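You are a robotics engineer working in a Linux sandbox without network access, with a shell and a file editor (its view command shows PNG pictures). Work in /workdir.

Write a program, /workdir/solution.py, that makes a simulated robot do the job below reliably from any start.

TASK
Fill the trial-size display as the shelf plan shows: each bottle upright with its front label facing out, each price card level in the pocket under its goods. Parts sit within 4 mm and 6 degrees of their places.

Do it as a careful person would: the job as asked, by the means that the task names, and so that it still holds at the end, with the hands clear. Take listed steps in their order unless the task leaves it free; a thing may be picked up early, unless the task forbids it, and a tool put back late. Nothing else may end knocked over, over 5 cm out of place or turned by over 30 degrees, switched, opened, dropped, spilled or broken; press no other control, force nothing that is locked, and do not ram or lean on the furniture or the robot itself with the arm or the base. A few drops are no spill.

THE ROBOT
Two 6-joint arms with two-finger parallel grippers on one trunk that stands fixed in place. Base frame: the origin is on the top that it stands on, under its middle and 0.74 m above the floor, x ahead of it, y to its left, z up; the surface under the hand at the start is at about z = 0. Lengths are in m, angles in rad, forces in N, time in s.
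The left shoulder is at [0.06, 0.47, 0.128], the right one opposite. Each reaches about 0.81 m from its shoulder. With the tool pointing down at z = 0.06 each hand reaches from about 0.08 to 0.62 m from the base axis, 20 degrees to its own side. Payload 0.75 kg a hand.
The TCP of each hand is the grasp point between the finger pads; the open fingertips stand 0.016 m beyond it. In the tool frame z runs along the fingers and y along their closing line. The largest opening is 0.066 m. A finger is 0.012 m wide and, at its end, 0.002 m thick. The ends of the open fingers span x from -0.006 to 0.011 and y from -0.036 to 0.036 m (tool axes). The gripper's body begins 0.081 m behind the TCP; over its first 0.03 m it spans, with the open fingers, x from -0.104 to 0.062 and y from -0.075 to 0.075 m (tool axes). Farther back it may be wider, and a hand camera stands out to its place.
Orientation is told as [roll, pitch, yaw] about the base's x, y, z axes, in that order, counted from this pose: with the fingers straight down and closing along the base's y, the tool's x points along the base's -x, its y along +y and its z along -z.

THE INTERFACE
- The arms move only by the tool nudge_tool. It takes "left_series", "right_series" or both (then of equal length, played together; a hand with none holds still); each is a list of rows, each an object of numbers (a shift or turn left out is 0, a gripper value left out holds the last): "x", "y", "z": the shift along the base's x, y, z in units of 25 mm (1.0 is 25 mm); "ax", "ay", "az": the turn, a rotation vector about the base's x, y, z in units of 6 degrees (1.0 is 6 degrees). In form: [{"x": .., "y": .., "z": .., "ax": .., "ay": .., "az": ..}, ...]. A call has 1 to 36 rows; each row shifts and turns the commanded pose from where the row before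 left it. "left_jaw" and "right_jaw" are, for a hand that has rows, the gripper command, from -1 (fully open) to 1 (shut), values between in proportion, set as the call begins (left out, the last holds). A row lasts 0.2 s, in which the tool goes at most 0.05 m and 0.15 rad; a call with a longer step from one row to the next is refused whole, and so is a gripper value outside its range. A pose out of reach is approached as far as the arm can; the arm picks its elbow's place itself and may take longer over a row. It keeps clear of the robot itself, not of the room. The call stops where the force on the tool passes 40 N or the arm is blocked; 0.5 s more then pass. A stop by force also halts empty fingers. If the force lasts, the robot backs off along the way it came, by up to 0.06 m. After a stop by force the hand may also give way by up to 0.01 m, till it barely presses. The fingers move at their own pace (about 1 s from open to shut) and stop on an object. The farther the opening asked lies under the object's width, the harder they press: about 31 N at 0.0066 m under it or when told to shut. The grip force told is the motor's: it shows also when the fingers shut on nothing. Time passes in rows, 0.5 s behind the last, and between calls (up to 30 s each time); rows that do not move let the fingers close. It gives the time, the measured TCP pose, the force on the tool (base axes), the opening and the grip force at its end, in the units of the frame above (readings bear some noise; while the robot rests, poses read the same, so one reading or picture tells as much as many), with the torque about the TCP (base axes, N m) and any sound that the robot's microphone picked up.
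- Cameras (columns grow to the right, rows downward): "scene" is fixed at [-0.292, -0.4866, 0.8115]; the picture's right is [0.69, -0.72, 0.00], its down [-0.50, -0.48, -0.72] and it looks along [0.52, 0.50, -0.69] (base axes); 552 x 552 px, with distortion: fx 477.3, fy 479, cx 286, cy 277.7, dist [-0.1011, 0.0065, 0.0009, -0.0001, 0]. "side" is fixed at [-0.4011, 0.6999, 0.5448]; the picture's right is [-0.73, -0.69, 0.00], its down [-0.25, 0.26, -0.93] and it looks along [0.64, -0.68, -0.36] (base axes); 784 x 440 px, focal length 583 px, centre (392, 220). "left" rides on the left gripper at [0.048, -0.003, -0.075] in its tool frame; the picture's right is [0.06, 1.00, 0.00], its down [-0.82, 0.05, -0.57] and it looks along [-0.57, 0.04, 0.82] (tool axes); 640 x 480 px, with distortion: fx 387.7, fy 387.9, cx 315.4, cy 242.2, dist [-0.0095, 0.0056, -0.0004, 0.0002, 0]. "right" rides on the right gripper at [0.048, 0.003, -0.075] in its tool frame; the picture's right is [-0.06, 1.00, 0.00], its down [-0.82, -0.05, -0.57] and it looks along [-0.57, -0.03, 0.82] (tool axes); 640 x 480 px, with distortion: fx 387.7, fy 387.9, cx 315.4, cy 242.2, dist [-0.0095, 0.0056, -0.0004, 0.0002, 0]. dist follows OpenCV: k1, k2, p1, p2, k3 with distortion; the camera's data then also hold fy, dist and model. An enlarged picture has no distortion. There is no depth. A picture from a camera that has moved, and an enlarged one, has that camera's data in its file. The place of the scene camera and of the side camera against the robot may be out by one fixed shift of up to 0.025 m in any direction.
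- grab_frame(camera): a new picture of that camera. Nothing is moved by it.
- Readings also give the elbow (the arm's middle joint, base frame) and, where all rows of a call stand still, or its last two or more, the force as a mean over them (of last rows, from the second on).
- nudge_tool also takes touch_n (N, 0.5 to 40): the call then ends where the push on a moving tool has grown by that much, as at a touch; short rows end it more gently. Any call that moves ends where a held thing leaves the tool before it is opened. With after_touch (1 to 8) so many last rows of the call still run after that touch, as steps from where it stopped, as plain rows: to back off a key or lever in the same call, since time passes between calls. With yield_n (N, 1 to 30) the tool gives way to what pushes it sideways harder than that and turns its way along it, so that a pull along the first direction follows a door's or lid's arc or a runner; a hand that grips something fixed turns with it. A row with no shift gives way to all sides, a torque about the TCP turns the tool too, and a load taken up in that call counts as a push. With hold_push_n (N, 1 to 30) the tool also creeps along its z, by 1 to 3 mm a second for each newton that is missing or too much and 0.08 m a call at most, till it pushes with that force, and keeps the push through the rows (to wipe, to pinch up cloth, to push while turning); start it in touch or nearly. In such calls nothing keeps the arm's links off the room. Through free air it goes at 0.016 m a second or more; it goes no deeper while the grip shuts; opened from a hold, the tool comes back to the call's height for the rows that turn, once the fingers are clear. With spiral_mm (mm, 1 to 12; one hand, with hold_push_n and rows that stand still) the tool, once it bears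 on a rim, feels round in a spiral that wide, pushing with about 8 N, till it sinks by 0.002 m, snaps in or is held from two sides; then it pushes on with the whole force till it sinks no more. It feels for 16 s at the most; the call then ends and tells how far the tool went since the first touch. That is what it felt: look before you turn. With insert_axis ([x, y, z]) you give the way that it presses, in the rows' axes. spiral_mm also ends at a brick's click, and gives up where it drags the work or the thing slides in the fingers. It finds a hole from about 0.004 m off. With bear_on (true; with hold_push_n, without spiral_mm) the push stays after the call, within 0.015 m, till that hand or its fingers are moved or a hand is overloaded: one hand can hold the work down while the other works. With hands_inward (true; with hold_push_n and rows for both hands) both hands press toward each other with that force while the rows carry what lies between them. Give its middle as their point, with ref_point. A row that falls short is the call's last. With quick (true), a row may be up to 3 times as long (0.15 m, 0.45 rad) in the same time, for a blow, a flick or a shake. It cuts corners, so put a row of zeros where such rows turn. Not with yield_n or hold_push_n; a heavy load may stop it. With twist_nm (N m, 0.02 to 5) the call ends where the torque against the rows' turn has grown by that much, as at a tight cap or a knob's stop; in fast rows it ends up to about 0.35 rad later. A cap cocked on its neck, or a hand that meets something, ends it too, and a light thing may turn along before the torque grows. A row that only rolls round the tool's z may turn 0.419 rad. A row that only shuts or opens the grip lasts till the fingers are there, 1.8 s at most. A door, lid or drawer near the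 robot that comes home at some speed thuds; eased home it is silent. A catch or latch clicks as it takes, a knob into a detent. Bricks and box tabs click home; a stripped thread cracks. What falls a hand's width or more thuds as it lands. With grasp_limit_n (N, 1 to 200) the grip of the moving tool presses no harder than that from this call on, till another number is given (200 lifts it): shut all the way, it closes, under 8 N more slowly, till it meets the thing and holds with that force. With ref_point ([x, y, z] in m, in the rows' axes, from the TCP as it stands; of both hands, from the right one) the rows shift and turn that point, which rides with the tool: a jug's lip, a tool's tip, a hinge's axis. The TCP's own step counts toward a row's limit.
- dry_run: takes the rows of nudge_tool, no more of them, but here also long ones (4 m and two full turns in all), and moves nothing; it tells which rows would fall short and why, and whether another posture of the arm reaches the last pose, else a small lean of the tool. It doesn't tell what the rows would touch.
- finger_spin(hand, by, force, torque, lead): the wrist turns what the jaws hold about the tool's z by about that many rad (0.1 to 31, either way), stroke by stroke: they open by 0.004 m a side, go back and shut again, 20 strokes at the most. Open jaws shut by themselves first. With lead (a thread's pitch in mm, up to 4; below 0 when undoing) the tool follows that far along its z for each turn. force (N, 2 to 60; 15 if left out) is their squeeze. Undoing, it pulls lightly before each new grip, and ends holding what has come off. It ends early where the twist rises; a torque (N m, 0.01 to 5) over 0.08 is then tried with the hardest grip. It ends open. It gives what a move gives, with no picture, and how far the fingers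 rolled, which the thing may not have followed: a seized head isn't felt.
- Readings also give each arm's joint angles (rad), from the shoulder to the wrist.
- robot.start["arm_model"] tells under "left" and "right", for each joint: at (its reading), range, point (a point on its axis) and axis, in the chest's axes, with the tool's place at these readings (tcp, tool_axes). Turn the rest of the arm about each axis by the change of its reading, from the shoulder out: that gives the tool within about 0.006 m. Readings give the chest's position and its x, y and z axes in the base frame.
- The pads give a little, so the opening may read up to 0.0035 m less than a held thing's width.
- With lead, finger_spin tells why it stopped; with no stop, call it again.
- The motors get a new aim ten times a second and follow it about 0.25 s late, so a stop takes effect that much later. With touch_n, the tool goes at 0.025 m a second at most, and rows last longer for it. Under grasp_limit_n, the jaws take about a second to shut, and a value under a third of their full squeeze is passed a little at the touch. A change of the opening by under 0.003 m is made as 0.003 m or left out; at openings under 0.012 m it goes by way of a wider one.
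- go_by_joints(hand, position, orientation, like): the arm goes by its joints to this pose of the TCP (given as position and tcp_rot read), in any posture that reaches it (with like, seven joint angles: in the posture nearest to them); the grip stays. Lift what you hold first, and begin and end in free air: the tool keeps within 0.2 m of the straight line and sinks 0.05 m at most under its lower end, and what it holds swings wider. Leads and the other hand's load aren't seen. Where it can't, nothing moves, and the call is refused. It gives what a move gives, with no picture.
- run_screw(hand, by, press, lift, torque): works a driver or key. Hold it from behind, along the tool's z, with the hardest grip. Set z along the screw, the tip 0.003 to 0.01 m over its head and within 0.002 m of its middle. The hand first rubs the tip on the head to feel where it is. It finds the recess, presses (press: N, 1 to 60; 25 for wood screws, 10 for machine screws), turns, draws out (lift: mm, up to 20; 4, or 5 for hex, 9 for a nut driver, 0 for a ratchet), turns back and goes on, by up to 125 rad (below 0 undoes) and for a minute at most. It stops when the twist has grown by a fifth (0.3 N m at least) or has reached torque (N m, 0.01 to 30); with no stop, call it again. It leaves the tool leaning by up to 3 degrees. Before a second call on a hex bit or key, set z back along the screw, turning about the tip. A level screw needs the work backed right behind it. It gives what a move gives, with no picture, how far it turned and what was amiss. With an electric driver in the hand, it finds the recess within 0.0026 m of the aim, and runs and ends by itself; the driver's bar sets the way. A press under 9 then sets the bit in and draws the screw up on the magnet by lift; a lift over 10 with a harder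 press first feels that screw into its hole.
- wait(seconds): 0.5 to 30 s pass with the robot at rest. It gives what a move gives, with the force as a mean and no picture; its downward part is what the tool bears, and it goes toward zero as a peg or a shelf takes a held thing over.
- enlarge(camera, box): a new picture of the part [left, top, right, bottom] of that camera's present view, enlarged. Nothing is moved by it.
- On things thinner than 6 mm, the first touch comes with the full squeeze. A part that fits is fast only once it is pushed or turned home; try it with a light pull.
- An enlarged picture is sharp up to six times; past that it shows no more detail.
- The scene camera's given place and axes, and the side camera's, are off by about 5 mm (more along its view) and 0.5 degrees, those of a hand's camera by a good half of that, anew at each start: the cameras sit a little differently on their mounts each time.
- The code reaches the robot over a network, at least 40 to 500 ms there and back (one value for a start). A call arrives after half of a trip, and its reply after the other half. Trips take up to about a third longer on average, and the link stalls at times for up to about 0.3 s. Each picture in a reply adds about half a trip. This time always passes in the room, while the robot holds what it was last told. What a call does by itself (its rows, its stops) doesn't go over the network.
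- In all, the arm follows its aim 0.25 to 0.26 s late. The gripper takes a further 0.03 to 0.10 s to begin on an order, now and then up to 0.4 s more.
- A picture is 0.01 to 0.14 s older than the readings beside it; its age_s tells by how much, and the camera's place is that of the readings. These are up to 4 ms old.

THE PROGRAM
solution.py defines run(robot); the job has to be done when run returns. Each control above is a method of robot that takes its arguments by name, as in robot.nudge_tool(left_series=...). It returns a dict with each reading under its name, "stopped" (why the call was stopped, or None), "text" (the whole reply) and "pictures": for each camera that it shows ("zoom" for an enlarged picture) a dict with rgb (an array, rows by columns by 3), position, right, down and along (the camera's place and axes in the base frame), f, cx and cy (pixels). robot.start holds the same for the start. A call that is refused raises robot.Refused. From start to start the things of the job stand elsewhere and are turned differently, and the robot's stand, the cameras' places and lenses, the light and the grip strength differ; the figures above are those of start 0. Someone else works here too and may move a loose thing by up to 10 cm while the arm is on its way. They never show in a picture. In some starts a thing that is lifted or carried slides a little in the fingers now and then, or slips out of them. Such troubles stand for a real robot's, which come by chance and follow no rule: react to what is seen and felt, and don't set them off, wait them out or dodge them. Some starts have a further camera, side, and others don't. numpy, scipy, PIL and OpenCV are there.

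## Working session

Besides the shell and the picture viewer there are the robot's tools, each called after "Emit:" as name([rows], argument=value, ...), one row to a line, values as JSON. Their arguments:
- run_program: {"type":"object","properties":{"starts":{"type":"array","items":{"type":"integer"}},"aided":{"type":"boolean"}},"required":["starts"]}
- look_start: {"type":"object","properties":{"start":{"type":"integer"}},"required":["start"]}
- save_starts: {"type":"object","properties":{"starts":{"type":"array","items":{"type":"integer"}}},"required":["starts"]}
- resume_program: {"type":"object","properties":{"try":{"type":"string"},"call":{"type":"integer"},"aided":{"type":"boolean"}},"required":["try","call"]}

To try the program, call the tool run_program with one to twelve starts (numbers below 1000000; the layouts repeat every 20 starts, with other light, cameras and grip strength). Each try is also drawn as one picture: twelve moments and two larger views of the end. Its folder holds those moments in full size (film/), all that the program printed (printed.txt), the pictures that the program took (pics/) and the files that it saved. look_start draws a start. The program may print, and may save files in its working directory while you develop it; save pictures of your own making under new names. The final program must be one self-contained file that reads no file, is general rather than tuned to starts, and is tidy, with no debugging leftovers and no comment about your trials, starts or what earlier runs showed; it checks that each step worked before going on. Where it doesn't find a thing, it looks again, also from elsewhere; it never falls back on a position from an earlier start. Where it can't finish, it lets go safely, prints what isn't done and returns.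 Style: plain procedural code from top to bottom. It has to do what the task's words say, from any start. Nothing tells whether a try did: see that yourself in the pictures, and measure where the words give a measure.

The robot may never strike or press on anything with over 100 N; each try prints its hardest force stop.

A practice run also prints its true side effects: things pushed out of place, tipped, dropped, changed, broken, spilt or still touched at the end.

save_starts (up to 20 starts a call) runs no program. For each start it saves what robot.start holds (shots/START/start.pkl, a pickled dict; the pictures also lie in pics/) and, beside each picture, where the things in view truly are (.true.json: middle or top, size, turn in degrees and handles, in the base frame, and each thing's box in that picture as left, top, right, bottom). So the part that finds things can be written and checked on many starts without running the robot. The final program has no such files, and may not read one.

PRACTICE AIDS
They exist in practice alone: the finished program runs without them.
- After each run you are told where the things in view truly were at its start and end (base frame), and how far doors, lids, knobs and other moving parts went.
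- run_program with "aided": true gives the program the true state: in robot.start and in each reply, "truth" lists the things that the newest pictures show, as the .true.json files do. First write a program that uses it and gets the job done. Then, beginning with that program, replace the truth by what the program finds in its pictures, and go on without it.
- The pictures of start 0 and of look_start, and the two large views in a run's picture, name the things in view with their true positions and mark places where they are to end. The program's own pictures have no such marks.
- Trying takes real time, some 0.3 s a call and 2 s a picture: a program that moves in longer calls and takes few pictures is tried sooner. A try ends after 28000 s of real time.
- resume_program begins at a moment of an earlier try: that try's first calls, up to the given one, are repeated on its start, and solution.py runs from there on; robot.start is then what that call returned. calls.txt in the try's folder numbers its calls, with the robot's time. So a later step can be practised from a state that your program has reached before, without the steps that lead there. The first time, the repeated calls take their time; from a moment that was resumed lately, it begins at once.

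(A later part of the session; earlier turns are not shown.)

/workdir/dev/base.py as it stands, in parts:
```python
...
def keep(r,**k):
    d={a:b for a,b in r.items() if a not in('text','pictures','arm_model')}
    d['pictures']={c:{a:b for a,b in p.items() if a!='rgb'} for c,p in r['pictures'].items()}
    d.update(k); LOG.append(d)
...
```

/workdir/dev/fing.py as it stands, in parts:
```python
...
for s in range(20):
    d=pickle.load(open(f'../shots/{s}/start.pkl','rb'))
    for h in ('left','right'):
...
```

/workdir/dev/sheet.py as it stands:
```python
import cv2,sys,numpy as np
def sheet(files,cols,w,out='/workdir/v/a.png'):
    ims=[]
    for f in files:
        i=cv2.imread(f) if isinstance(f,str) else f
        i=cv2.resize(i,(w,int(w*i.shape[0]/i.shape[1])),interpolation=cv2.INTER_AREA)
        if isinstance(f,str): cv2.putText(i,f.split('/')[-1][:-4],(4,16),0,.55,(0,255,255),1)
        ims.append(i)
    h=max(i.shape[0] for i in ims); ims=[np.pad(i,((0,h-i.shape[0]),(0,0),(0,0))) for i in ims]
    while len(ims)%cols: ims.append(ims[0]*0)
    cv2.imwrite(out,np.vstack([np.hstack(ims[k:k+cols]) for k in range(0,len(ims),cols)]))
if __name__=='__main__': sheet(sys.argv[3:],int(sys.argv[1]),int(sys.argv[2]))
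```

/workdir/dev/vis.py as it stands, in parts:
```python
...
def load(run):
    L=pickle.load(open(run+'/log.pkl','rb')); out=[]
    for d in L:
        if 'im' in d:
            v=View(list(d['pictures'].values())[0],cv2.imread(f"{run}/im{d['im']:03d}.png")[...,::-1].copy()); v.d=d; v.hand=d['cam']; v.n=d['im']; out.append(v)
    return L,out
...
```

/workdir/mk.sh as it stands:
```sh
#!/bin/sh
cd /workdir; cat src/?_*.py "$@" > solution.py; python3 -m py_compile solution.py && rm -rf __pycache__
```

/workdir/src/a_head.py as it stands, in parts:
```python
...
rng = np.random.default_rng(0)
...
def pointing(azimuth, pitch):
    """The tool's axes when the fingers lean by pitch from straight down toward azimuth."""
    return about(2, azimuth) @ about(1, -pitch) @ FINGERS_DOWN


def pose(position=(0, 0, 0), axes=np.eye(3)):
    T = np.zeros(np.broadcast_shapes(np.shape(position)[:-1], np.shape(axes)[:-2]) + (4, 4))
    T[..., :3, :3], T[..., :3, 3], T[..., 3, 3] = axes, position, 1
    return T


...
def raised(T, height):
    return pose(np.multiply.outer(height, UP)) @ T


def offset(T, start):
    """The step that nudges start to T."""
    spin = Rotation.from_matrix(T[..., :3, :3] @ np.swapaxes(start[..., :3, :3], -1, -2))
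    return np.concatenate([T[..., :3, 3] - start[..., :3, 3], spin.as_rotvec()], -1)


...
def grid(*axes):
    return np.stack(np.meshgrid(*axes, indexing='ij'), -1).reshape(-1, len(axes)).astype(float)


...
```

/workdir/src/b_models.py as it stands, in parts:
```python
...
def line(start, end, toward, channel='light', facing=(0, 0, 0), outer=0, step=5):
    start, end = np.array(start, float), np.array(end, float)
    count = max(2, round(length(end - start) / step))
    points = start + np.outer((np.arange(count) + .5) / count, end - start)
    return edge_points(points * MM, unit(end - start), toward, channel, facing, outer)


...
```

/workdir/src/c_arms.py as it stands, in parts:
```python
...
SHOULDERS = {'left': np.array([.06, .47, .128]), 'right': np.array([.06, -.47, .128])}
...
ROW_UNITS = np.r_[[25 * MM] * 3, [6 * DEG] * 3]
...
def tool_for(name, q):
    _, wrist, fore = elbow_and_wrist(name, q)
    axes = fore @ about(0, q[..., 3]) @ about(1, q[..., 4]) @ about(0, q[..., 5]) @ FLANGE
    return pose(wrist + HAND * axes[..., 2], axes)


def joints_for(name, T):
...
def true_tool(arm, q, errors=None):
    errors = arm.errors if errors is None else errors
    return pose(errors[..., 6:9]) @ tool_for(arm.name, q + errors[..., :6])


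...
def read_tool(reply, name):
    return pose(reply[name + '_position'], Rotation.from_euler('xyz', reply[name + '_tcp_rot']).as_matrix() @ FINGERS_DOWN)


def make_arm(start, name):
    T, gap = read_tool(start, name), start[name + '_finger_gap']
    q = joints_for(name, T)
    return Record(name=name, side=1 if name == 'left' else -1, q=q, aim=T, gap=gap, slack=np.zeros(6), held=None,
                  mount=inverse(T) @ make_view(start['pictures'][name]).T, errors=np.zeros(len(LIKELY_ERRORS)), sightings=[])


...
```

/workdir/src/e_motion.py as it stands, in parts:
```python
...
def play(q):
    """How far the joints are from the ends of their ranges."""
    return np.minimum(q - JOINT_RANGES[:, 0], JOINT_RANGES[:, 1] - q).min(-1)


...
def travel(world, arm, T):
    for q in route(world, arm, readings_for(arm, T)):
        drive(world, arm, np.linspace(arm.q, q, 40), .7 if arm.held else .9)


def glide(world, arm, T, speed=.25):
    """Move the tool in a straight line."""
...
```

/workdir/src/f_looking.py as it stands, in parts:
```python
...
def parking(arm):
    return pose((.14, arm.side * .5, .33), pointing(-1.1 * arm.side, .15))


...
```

```bash
cd /workdir && awk '$1>560' runs/009_start1/log.txt | grep -v "settle\|fingers 66\|fingers 46\|fingers 22" | sed 's/trial //; s/ cleaner//; s/price //' | cut -c1-150 | awk 'NR<=22 || NR>=62' | head -90
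```

```text
564  measure 60 disinfectant card free [0. 0. 0. 0. 0. 0.] tilt 2 cam [ 1.3  0.3  0.9  0.1 -0.2 -0.1] [27.  20.6]
595    fingers 0.0 -> 0.0 32.1
613  measure 61 disinfectant card held [ 1.5  0.4 -0.7  0.1 -0.1  0.3] tilt 1 cam [ 1.   0.9  1.3  0.   0.  -0.1] [202. 192.]
636  measure 62 disinfectant card held [-1.7  0.7  1.2 -0.1  0.4 -0. ] tilt 0 cam [ 0.4  1.2  0.6  0.  -0.1 -0.1] [189.  176.5]
664  measure 66 disinfectant card free [-0.8  1.   1.2  0.   0.  -1. ] tilt 0 cam [ 0.4  0.5  0.3  0.  -0.1 -0.1] [212.  187.1]
664 CARRY call 394 toilet card right cost 2.7 [ 190.4 -162.3    5.5] -> [269.  -69.2  11.3] az 90 pitch -0 cpu 0.0
683  measure 70 toilet card free [0. 0. 0. 0. 0. 0.] tilt 2 cam [ 0.9  1.3 -0.4 -0.2 -0.  -0.1] [194.  163.1]
695    fingers 0.0 -> 0.0 32.9
710  measure 71 toilet card held [ 1.3  0.5 -0.4 -0.4  0.2 -0.8] tilt 1 cam [ 0.2 -0.1  0.7  0.  -0.  -0. ] [172.  136.8]
726  measure 72 toilet card held [-2.2  0.2  0.1 -0.2 -0.1  0.2] tilt 1 cam [ 0.1 -0.1  0.3  0.  -0.  -0. ] [142.  114.3]
763  measure 76 toilet card free [-0.8 -1.   1.2  0.   0.   0. ] tilt 3 cam [ 0.5  0.2  0.5 -0.   0.1 -0.1] [317.  285.8]
763 CARRY call 456 bathroom card right cost 2.7 [190.1  21.7   5.5] -> [ 269.1 -159.2   11.3] az 90 pitch -0 cpu 0.0
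775  measure 80 bathroom card free [0. 0. 0. 0. 0. 0.] tilt 2 cam [ 0.3 -0.   0.4  0.  -0.  -0. ] [48.  42.3]
801    fingers 0.0 -> 0.0 32.0
820  measure 81 bathroom card held [ 1.   1.3 -0.5  0.   0.1 -1.1] tilt 0 cam [-0.3  0.2  0.2  0.  -0.1 -0. ] [113.   82.2]
831  measure 82 bathroom card held [-1.9 -0.6 -0.1  0.1  0.  -0. ] tilt 0 cam [ 0.1 -0.1  0.1  0.  -0.1 -0. ] [84. 60.]
862  measure 86 bathroom card free [-0.8  1.   1.2  0.   0.   0. ] tilt 1 cam [-0.2  0.6  0.2 -0.1 -0.1 -0.1] [464.  424.5]
862 CARRY call 517 floor bottle left cost 0.9 [381.8 206.9   0. ] -> [385.3 110.9  71.2] az -75 pitch 7 cpu 1.8
885  measure 90 floor bottle free [0. 0. 0. 0. 0. 0.] tilt 0 cam [ 1.4 -0.5  0.7 -0.1 -0.2  0. ] [11.  10.6]
903    fingers 0.0 -> 23.0 33.4
923  measure 91 floor bottle held [ 2.9  3.4  0.1  0.1 -0.1 -0.9] tilt 1 cam [1.4 0.4 1.3 0.1 0.1 0.1] [248.  221.7]
940  measure 92 floor bottle held [ 0.  -0.6  0.1  0.4 -0.2  0.7] tilt 1 cam [ 1.  -0.2  0.3  0.1  0.2  0.1] [255.  227.3]
1645  measure 169 floor bottle free [0. 0. 0. 0. 0. 0.] tilt 0 cam [ 1.  -0.3 -1.5 -0.   0.1  0.1] [647.  448.1]
1670    fingers 0.0 -> 23.0 32.8
1693  measure 170 floor bottle held [ 0.5 -1.   0.1 -0.6  0.3  0.3] tilt 1 cam [0. 0. 0. 0. 0. 0.] [0. 0.]
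1709  measure 171 floor bottle held [-0.6  0.9  0.2 -0.3 -0.3 -0.5] tilt 1 cam [0. 0. 0. 0. 0. 0.] [0. 0.]
1745  measure 175 floor bottle free [-0.3  2.   1.   0.   0.   1. ] tilt 0 cam [0. 0. 0. 0. 0. 0.] [0. 0.]
1745 CARRY call 1059 disinfectant bottle right cost 2.1 [ 460.6 -319.     0. ] -> [317.4  20.8  41. ] az 45 pitch 22 cpu 0.0
1761  measure 179 disinfectant bottle free [0. 0. 0. 0. 0. 0.] tilt 0 cam [0. 0. 0. 0. 0. 0.] [0. 0.]
1787    fingers 0.0 -> 22.0 33.2
1797 CARRY call 1085 toilet bottle left cost 2.6 [281.8 237.8   0. ] -> [317.5 -69.2  41. ] az -60 pitch 22 cpu 0.0
1809  measure 180 toilet bottle free [0. 0. 0. 0. 0. 0.] tilt 0 cam [ 3.7  0.4  2.9 -0.   0.7 -0.2] [186.  160.3]
1828    fingers 0.0 -> 21.7 32.9
1850  measure 181 toilet bottle held [0.9 1.7 1.7 0.3 0.2 0.1] tilt 1 cam [-0.8 -0.3 -0.3 -0.1 -0.3  0.1] [77. 67.]
1866  measure 182 toilet bottle held [ 0.9 -1.1  0.5 -0.6 -0.2  0. ] tilt 1 cam [-0.4 -0.4 -0.3 -0.1 -0.2  0.1] [113. 104.]
1904  measure 186 toilet bottle free [ 0.7 -2.   1.   0.   0.   0. ] tilt 0 cam [-0.2 -0.2 -0.  -0.  -0.1  0.1] [100.   88.7]
1904 CARRY call 1150 bathroom bottle left cost 4.4 [538.8 256.1   0. ] -> [120. -34.   0.] az 30 pitch -7 cpu 1.4
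1935  measure 190 bathroom bottle free [0. 0. 0. 0. 0. 0.] tilt 0 cam [ 0.  -0.3  0.1 -0.1 -0.  -0. ] [14.   8.9]
1957    fingers 0.0 -> 23.2 32.6
1968 CARRY call 1179 disinfectant bottle right cost 2.0 [ 450.8 -321.2   19.9] -> [317.4  20.8  41. ] az 45 pitch 22 cpu 0.0
1986  measure 191 disinfectant bottle free [  1.8   1.2 -19.9   1.1  -1.6  -0.3] tilt 0 cam [0. 0. 0. 0. 0. 0.] [0. 0.]
1986 CARRY call 1185 bathroom bottle left cost 4.4 [538.  259.6  25.6] -> [120. -49.   0.] az -150 pitch 15 cpu 1.5
2003  measure 192 bathroom bottle free [ -0.2   0.6 -25.6  -0.9   0.   -1.5] tilt 0 cam [0. 0. 0. 0. 0. 0.] [0. 0.]
2003 CARRY call 1191 disinfectant bottle right cost 2.1 [ 452.6 -320.     0. ] -> [317.4  20.8  41. ] az 45 pitch 22 cpu 0.0
2019  measure 193 disinfectant bottle free [0. 0. 0. 0. 0. 0.] tilt 0 cam [0. 0. 0. 0. 0. 0.] [0. 0.]
2040    fingers 0.0 -> 22.0 33.0
2050 CARRY call 1214 bathroom bottle left cost 4.3 [537.8 260.1   0. ] -> [120.  -4.   0.] az 45 pitch -7 cpu 1.5
2069  measure 194 bathroom bottle free [0. 0. 0. 0. 0. 0.] tilt 0 cam [ 0.  -0.1  0.  -0.   0.   0. ] [9.  4.7]
2081    fingers 0.0 -> 23.2 33.2
2092 CARRY call 1231 disinfectant bottle right cost 2.0 [ 451.5 -319.2   26.1] -> [317.4  20.8  41. ] az 45 pitch 22 cpu 0.0
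2111  measure 195 disinfectant bottle free [  0.    0.2 -26.1   0.4  -0.3   0.5] tilt 0 cam [0. 0. 0. 0. 0. 0.] [0. 0.]
2111 CARRY call 1238 bathroom bottle left cost 4.2 [537.7 260.8  35.9] -> [120. -64.   0.] az -45 pitch 15 cpu 1.4
2128  measure 196 bathroom bottle free [ -0.9  -0.6 -35.9   0.   -0.1   2.2] tilt 0 cam [0. 0. 0. 0. 0. 0.] [0. 0.]
2128 CARRY call 1244 disinfectant bottle right cost 2.1 [ 451.6 -319.     0. ] -> [317.4  20.8  41. ] az 45 pitch 22 cpu 0.0
2144  measure 197 disinfectant bottle free [0. 0. 0. 0. 0. 0.] tilt 0 cam [0. 0. 0. 0. 0. 0.] [0. 0.]
2155    fingers 0.0 -> 22.0 32.8
2164 CARRY call 1260 bathroom bottle left cost 4.3 [536.8 260.1   0. ] -> [120. -19.   0.] az 30 pitch -7 cpu 1.8
2184  measure 198 bathroom bottle free [0. 0. 0. 0. 0. 0.] tilt 0 cam [ 0.  -0.1  0.  -0.   0.   0. ] [10.   5.7]
2204    fingers 0.0 -> 23.5 33.1
2215 CARRY call 1282 disinfectant bottle right cost 2.0 [ 447.8 -320.2   24.4] -> [317.4  20.8  41. ] az 45 pitch 22 cpu 0.0
2234  measure 199 disinfectant bottle free [  0.8   1.2 -24.4   0.2  -0.9  -0.2] tilt 0 cam [0. 0. 0. 0. 0. 0.] [0. 0.]
2234 CARRY call 1289 bathroom bottle left cost 4.3 [534.8 262.3  27.8] -> [120. -64.   0.] az -150 pitch 15 cpu 1.6
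2253  measure 200 bathroom bottle free [-82.1   8.7 -83.8  -0.3  -0.3   2.8] tilt 90 cam [0. 0. 0. 0. 0. 0.] [0. 0.]
```

```bash
cd /workdir && cd runs/009_start1 && python3 ../../dev/sheet.py 4 480 im009.jpg im010.jpg im011.jpg im012.jpg im013.jpg im014.jpg im015.jpg im016.jpg im017.jpg im018.jpg im019.jpg im021.jpg
```

```text
(no output)
```

View /workdir/v/a.png

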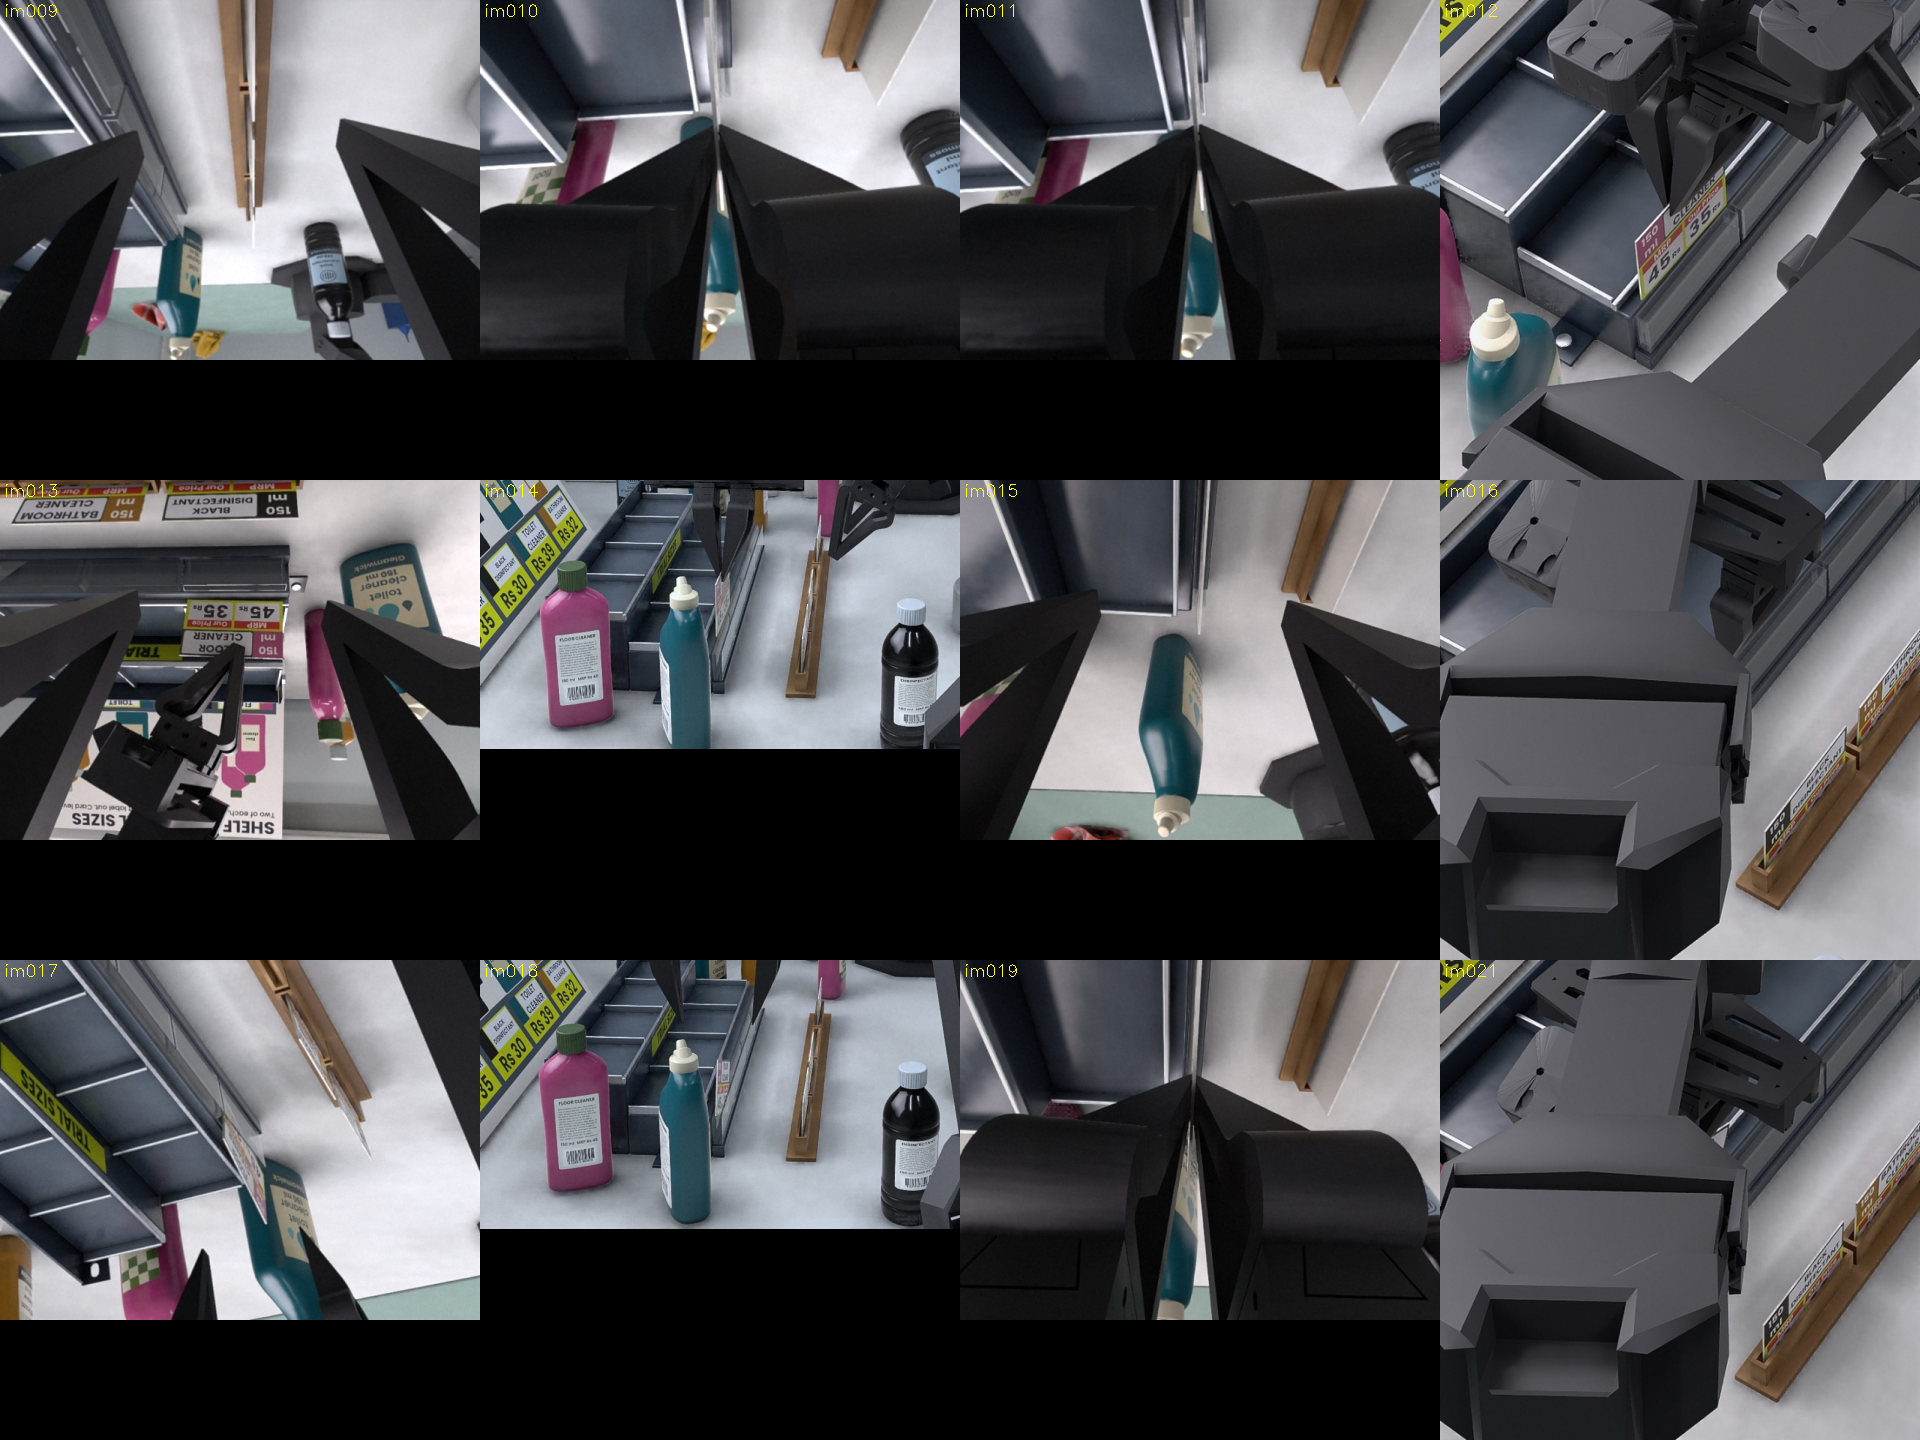

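```bash
cd /workdir && cat > dev/servo_exp.py <<'E'

def run(robot):
    import pickle
    world = Record(robot=robot, arms=[make_arm(robot.start, name) for name in SHOULDERS], parts=[], places=[], fixtures=[Record(T=pose(), model=Record(boxes=np.array([[(.1, -1, 0), (1, 1, .17)]])))])
    L = []
    for arm in world.arms:
        now = true_tool(arm, arm.q); glide(world, arm, raised(now, max(.3 - now[2, 3], 0)), .7); travel(world, arm, parking(arm))
    for arm, p, az, pi in ((world.arms[1], (.27, .09, .24), 1.3, .7), (world.arms[0], (.3, .1, .23), -1., .1), (world.arms[0], (.2, .25, .23), 0, 0)):
        travel(world, arm, pose(p, pointing(az, pi)))
        c0 = joints_for(arm.name, arm.aim); c = c0.copy()
        for k in range(90):
            if k % 6 == 5: r = robot.wait(seconds=3); kind = 'w'
            else:
                d = rng.normal(size=6) * np.array([5, 10, 9, 6, 7, 6]) * 1e-3 * (1 if k % 3 else 2) - .15 * (c - c0); c = c + d
                aim = tool_for(arm.name, c); step = offset(aim, arm.aim); arm.aim = aim; n = 1 if k < 45 else 4
                r = robot.nudge_tool(**{arm.name + '_series': [dict(zip(('x', 'y', 'z', 'ax', 'ay', 'az'), map(float, step / n / ROW_UNITS)))] * n + [{}]}); kind = 'm'
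            arm.q = joints_for(arm.name, read_tool(r, arm.name))
            L.append((arm.name, kind, r['time'], c.copy(), arm.q, r[arm.name + '_contact_force'], r[arm.name + '_ft_torque'], r[arm.name + '_joint angles']))
        travel(world, arm, parking(arm))
    pickle.dump(L, open('servo.pkl', 'wb'))
E
./mk.sh dev/servo_exp.py
```

```text
(no output)
```

Emit:
run_program(starts=[1,7])

```text
start 1: the program ran to its end; ended at 535 s after 280 calls; force stops 0; side effects: none; picture: runs/010_start1/film.png
truly, at the start (base frame, m): trial floor cleaner bottle middle [0.192, -0.292, 0.073], turned -101.0 degrees; trial floor cleaner bottle middle [0.394, 0.211, 0.073], turned 22.0 degrees; trial floor cleaner price card middle [0.202, -0.066, 0.031], turned -90.0 degrees; trial disinfectant bottle middle [0.108, 0.243, 0.066], turned 17.0 degrees; trial disinfectant bottle middle [0.472, -0.315, 0.066], turned -165.0 degrees; trial disinfectant price card middle [0.202, 0.118, 0.031], turned -90.0 degrees; trial toilet cleaner bottle middle [0.36, -0.278, 0.075], turned -111.0 degrees; trial toilet cleaner bottle middle [0.294, 0.242, 0.075], turned -68.0 degrees; trial toilet cleaner price card middle [0.202, -0.158, 0.031], turned -90.0 degrees; trial bathroom cleaner bottle middle [0.298, -0.293, 0.073], turned 87.0 degrees; trial bathroom cleaner bottle middle [0.551, 0.26, 0.073], turned -99.0 degrees; trial bathroom cleaner price card middle [0.202, 0.026, 0.031], turned -90.0 degrees; lavender tester bottle middle [0.3, -0.455, 0.046], turned -78.0 degrees; sandal tester bottle middle [0.22, -0.455, 0.046], turned -82.0 degrees; lime tester bottle middle [0.38, -0.455, 0.046], turned -110.0 degrees; orange spray cap middle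 [0.295, -0.53, 0.013], turned -90.0 degrees
truly, at the end (base frame, m): trial floor cleaner bottle middle [0.192, -0.292, 0.073], turned -101.0 degrees; trial floor cleaner bottle middle [0.394, 0.211, 0.073], turned 22.0 degrees; trial floor cleaner price card middle [0.202, -0.066, 0.031], turned -90.0 degrees; trial disinfectant bottle middle [0.108, 0.243, 0.066], turned 17.0 degrees; trial disinfectant bottle middle [0.472, -0.315, 0.066], turned -165.0 degrees; trial disinfectant price card middle [0.202, 0.118, 0.031], turned -90.0 degrees; trial toilet cleaner bottle middle [0.36, -0.278, 0.075], turned -111.0 degrees; trial toilet cleaner bottle middle [0.294, 0.242, 0.075], turned -68.0 degrees; trial toilet cleaner price card middle [0.202, -0.158, 0.031], turned -90.0 degrees; trial bathroom cleaner bottle middle [0.298, -0.293, 0.073], turned 87.0 degrees; trial bathroom cleaner bottle middle [0.551, 0.26, 0.073], turned -99.0 degrees; trial bathroom cleaner price card middle [0.202, 0.026, 0.031], turned -90.0 degrees; sandal tester bottle middle [0.22, -0.455, 0.046], turned -82.0 degrees; green spray cap middle [0.235, -0.53, 0.013], turned -90.0 degrees; lavender tester bottle middle [0.3, -0.455, 0.046], turned -78.0 degrees; orange spray cap middle [0.295, -0.53, 0.013], turned -90.0 degrees

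start 7: the program crashed; ended at 0 s after 0 calls; force stops 0; side effects: none; picture: runs/010_start7/film.png
truly, at the start (base frame, m): trial floor cleaner bottle middle [0.166, -0.202, 0.073], turned -82.0 degrees; trial floor cleaner bottle middle [0.361, 0.336, 0.073], turned 104.0 degrees; trial floor cleaner price card middle [0.202, 0.034, 0.031], turned -90.0 degrees; trial disinfectant bottle middle [0.251, 0.22, 0.066], turned 42.0 degrees; trial disinfectant bottle middle [0.459, -0.224, 0.066], turned 165.0 degrees; trial disinfectant price card middle [0.202, 0.218, 0.031], turned -90.0 degrees; trial toilet cleaner bottle middle [0.374, -0.206, 0.075], turned -146.0 degrees; trial toilet cleaner bottle middle [0.284, 0.368, 0.075], turned -81.0 degrees; trial toilet cleaner price card middle [0.202, -0.058, 0.031], turned -90.0 degrees; trial bathroom cleaner bottle middle [0.244, -0.193, 0.073], turned 83.0 degrees; trial bathroom cleaner bottle middle [0.486, 0.391, 0.073], turned -154.0 degrees; trial bathroom cleaner price card middle [0.202, 0.126, 0.031], turned -90.0 degrees; lavender tester bottle middle [0.3, -0.355, 0.046], turned -78.0 degrees; lime tester bottle middle [0.38, -0.355, 0.046], turned -110.0 degrees; sandal tester bottle middle [0.22, -0.355, 0.046], turned -82.0 degrees; purple spray cap middle [0.355, -0.43, 0.013], turned -90.0 degrees
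truly, at the end (base frame, m): trial floor cleaner bottle middle [0.166, -0.202, 0.073], turned -82.0 degrees; trial floor cleaner bottle middle [0.361, 0.336, 0.073], turned 104.0 degrees; trial floor cleaner price card middle [0.202, 0.034, 0.031], turned -90.0 degrees; trial disinfectant bottle middle [0.251, 0.22, 0.066], turned 42.0 degrees; trial disinfectant bottle middle [0.459, -0.224, 0.066], turned 165.0 degrees; trial disinfectant price card middle [0.202, 0.218, 0.031], turned -90.0 degrees; trial toilet cleaner bottle middle [0.374, -0.206, 0.075], turned -146.0 degrees; trial toilet cleaner bottle middle [0.284, 0.368, 0.075], turned -81.0 degrees; trial toilet cleaner price card middle [0.202, -0.058, 0.031], turned -90.0 degrees; trial bathroom cleaner bottle middle [0.244, -0.193, 0.073], turned 83.0 degrees; trial bathroom cleaner bottle middle [0.486, 0.391, 0.073], turned -154.0 degrees; trial bathroom cleaner price card middle [0.202, 0.126, 0.031], turned -90.0 degrees; lavender tester bottle middle [0.3, -0.355, 0.046], turned -78.0 degrees; lime tester bottle middle [0.38, -0.355, 0.046], turned -110.0 degrees; sandal tester bottle middle [0.22, -0.355, 0.046], turned -82.0 degrees; purple spray cap middle [0.355, -0.43, 0.013], turned -90.0 degrees
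Traceback (most recent call last):
  File "solution.py", line 1144, in run
    now = true_tool(arm, arm.q); glide(world, arm, raised(now, max(.3 - now[2, 3], 0)), .7); travel(world, arm, parking(arm))
                                 ~~~~~^^^^^^^^^^^^^^^^^^^^^^^^^^^^^^^^^^^^^^^^^^^^^^^^^^^^^
  File "solution.py", line 810, in glide
    raise Trouble('out of the %s arm\'s reach' % arm.name)
<run_path>.Trouble: out of the left arm's reach
```

```bash
cd /workdir/dev && cat > sv.py <<'E'
from lib import *
import matplotlib; matplotlib.use('Agg'); import matplotlib.pyplot as plt
L=pickle.load(open('../runs/010_start1/servo.pkl','rb'))
fig,ax=plt.subplots(3,6,figsize=(20,10))
for p in range(3):
    S=L[90*p:90*p+90]; c=np.array([l[3] for l in S])*1e3; q=np.array([l[4] for l in S])*1e3; w=np.array([l[1]=='w' for l in S]); print(q[0])
    for j in range(6):
        dq=np.diff(q[:,j]); e=(c-q)[1:,j]; k=np.arange(1,90)
        for m,col in ((~w[1:]&(k<45),'b'),(~w[1:]&(k>=45),'g'),(w[1:],'r')): ax[p,j].plot(dq[m],e[m],col+'.')
        ax[p,j].grid(); ax[p,j].set_xlim(-20,20)
plt.tight_layout(); plt.savefig('../v/a.png',dpi=80)
for s in range(20):
    st=pickle.load(open(f'../shots/{s}/start.pkl','rb')); print(s,[(st[h+'_position'],round(play(make_arm(st,h).q),2)) for h in SHOULDERS])
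print([(j['range']) for j in st['arm_model']['left']['joints']] if 'joints' in st['arm_model']['left'] else st['arm_model']['left'])
E
python3 sv.py
```

```text
Traceback (most recent call last):
  File "/workdir/dev/sv.py", line 2, in <module>
    import matplotlib; matplotlib.use('Agg'); import matplotlib.pyplot as plt
    ^^^^^^^^^^^^^^^^^
ModuleNotFoundError: No module named 'matplotlib'
```

View /workdir/v/a.png

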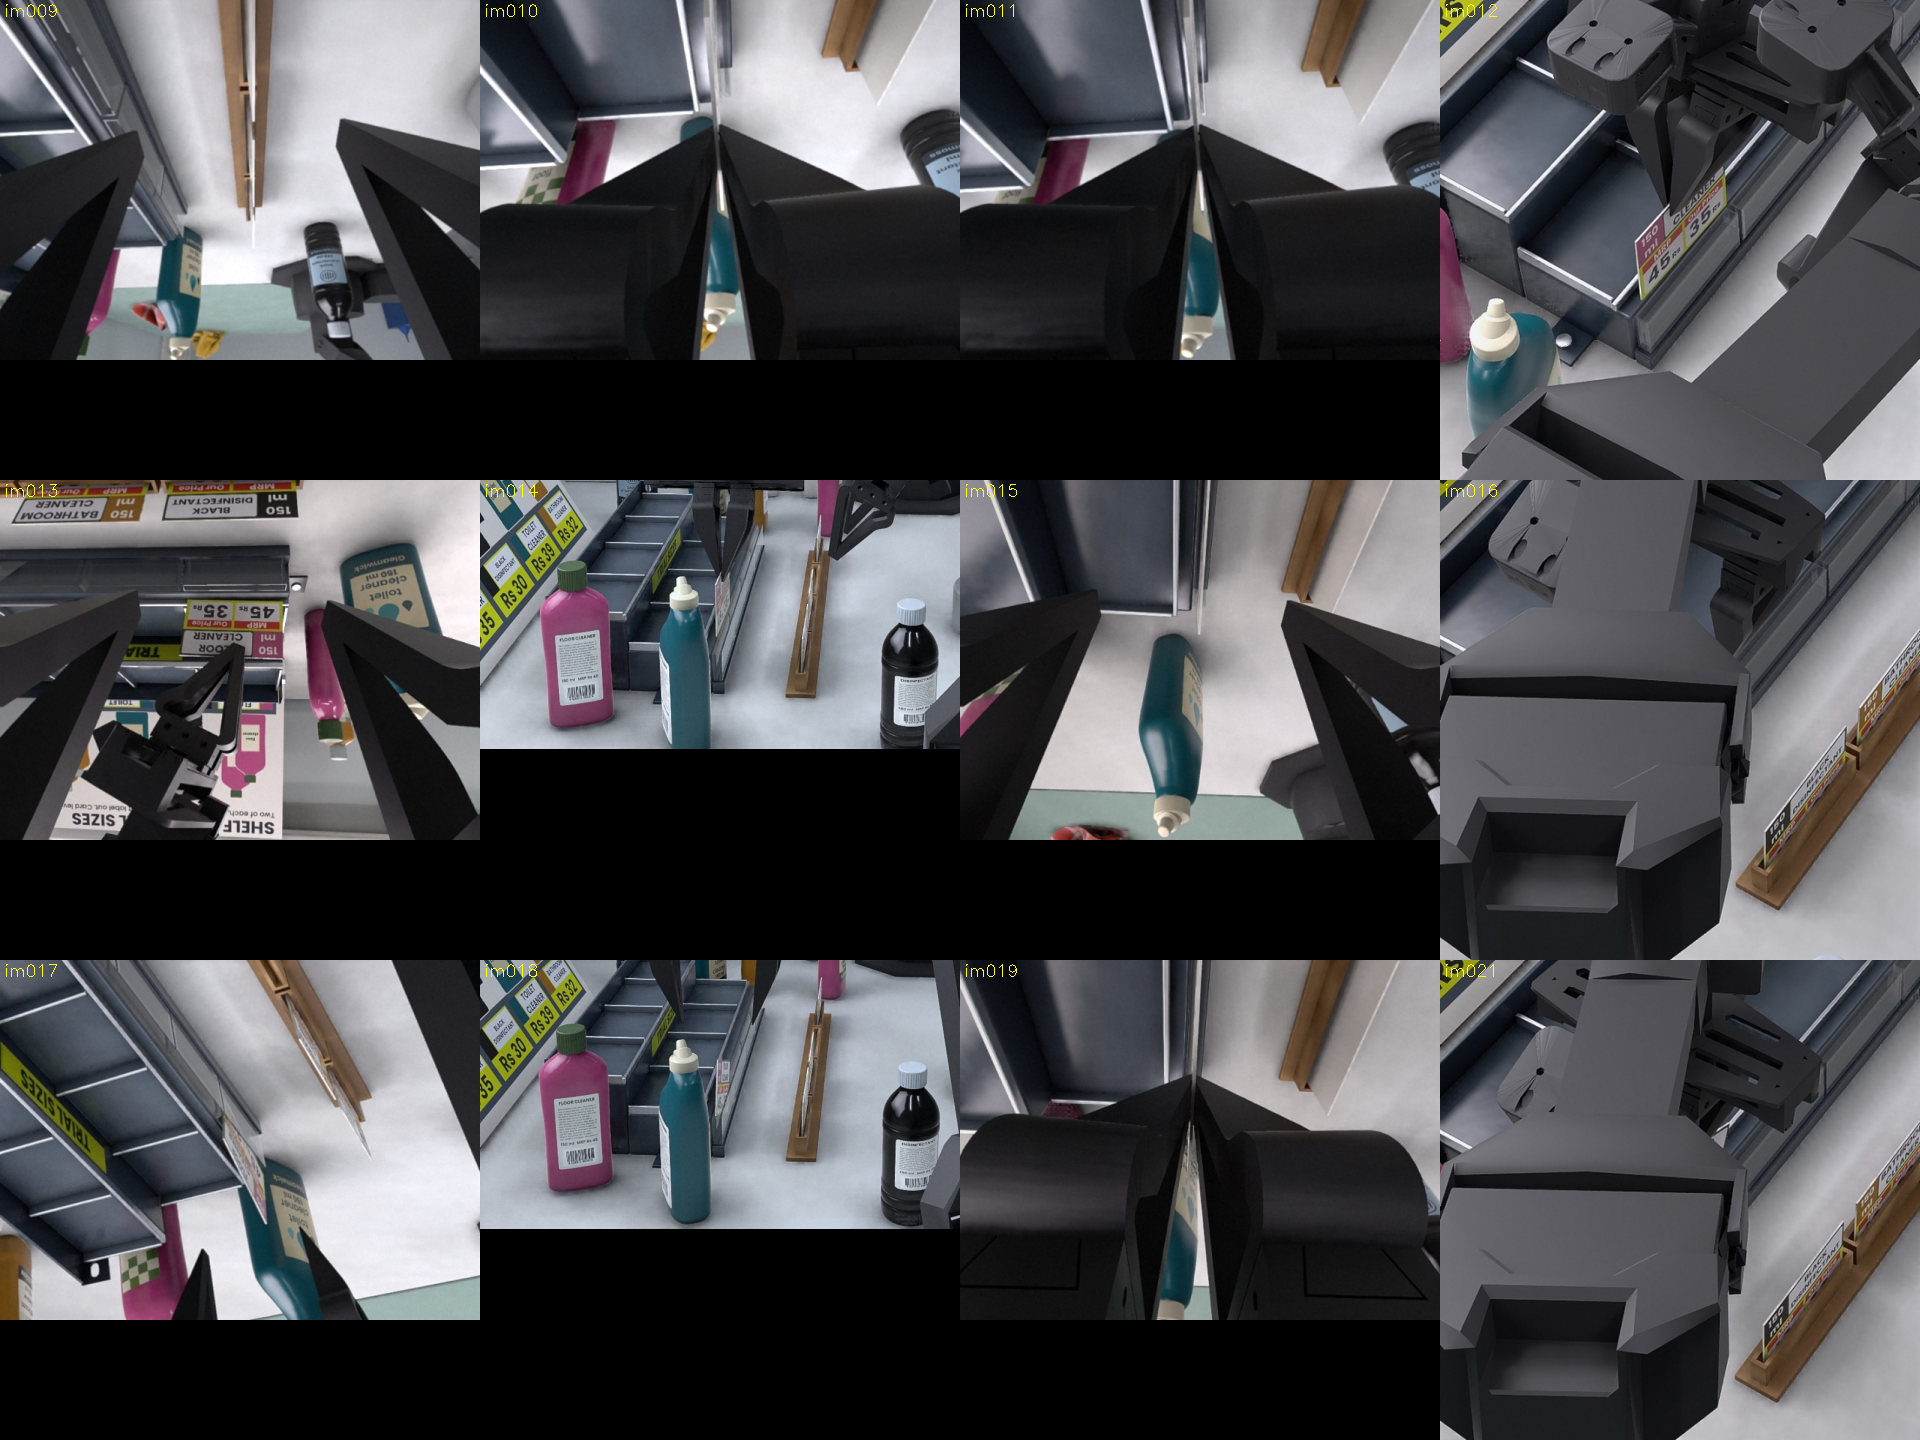

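```bash
cd /workdir/dev && cat > sv.py <<'E'
from lib import *
L=pickle.load(open('../runs/010_start1/servo.pkl','rb'))
ims=[]
for p in range(3):
    S=L[90*p:90*p+90]; c=np.array([l[3] for l in S])*1e3; q=np.array([l[4] for l in S])*1e3; w=np.array([l[1]=='w' for l in S]); print(q[0])
    for j in range(6):
        dq=np.diff(q[:,j]); e=(c-q)[1:,j]; k=np.arange(1,90); im=np.full((240,220,3),255,np.uint8)
        for g in range(-30,31,10): cv2.line(im,(110+g*5,0),(110+g*5,240),(220,220,220) if g else (0,0,0)); cv2.line(im,(0,100-g*4),(220,100-g*4),(220,220,220) if g else (0,0,0))
        for m,col in ((~w[1:]&(k<45),(255,0,0)),(~w[1:]&(k>=45),(0,160,0)),(w[1:],(0,0,255))):
            for a,b in zip(dq[m],e[m]): cv2.circle(im,(int(110+a*5),int(100-b*4)),2,col,-1)
        im[:,0]=0; im[0]=0; ims.append(im)
sheet(ims,6,220)
for s in range(20):
    st=pickle.load(open(f'../shots/{s}/start.pkl','rb')); print(s,[(np.round(st[h+'_position'],2).tolist(),round(float(play(make_arm(st,h).q)),2)) for h in SHOULDERS])
print(str(st['arm_model']['left'])[:900])
E
python3 sv.py
```

```text
[1219.11  394.86 1167.39   82.83  874.36 -119.26]
[-1032.8    226.11  1308.47    19.68  1502.64   -35.95]
[-1047.59  -300.34  1921.91     1.81  1565.16 -1047.22]
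0 [([0.4, 0.47, 0.28], 0.33), ([0.29, -0.36, 0.29], 0.32)]
1 [([0.3, 0.47, 0.32], 0.2), ([0.27, -0.32, 0.36], 0.09)]
2 [([0.35, 0.06, 0.25], 0.14), ([0.28, -0.21, 0.3], 0.27)]
3 [([0.29, 0.04, 0.25], 0.17), ([0.3, -0.19, 0.25], 0.42)]
4 [([0.4, 0.47, 0.27], 0.39), ([0.39, -0.4, 0.28], 0.37)]
5 [([0.32, 0.15, 0.25], 0.38), ([0.35, -0.07, 0.25], 0.18)]
6 [([0.4, 0.47, 0.29], 0.31), ([0.3, -0.29, 0.3], 0.3)]
7 [([0.29, 0.03, 0.25], 0.11), ([0.33, -0.26, 0.25], 0.44)]
8 [([0.28, 0.08, 0.29], 0.16), ([0.3, -0.19, 0.25], 0.42)]
9 [([0.33, 0.12, 0.25], 0.33), ([0.3, -0.19, 0.25], 0.43)]
10 [([0.33, 0.13, 0.25], 0.33), ([0.32, -0.15, 0.25], 0.39)]
11 [([0.28, 0.08, 0.27], 0.23), ([0.31, -0.16, 0.25], 0.39)]
12 [([0.34, 0.08, 0.25], 0.21), ([0.31, -0.17, 0.25], 0.4)]
13 [([0.35, 0.07, 0.25], 0.17), ([0.3, -0.19, 0.29], 0.31)]
14 [([0.29, 0.04, 0.25], 0.17), ([0.29, -0.2, 0.32], 0.21)]
15 [([0.34, 0.09, 0.25], 0.25), ([0.32, -0.15, 0.25], 0.37)]
16 [([0.4, 0.47, 0.28], 0.36), ([0.26, -0.36, 0.28], 0.33)]
17 [([0.3, 0.29, 0.32], 0.24), ([0.29, -0.04, 0.25], 0.17)]
18 [([0.33, 0.13, 0.25], 0.34), ([0.3, -0.19, 0.28], 0.31)]
19 [([0.35, 0.06, 0.25], 0.14), ([0.3, -0.19, 0.3], 0.25)]
{'at': [0.95487, 0.60737, 0.0, 0.58329, 0.0007, 1.96262, 0.94981], 'range': [[-3.05433, 3.05433], [-1.81514, 1.22173], [0.0, 0.0], [0.03491, 3.10669], [-3.05433, 3.05433], [-1.8326, 2.19911], [-3.05433, 3.05433]], 'point': [[0.06, 0.47, -0.048], [0.06, 0.47, 0.0], [0.06, 0.47, 0.0], [0.1872, 0.2903, 0.2124], [0.2945, 0.1387, 0.2866], [0.3481, 0.0629, 0.3237], [0.3474, 0.0639, 0.2189]], 'axis': [[0.0, 0.0, -1.0], [0.8162, 0.5777, 0.0], [0.0, 0.0, 0.0], [0.8162, 0.5777, 0.0], [-0.5365, 0.758, -0.3709], [0.8164, 0.5775, -0.0006], [0.0074, -0.0094, 0.9999]], 'slides': [False, False, False, False, False, False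, False], 'tcp': [0.3467, 0.0648, 0.1239], 'tool_axes': [[-1.0, 0.0045, 0.0066], [0.0046, 0.9999, 0.0093], [-0.0066, 0.0094, -0.9999]]}
```

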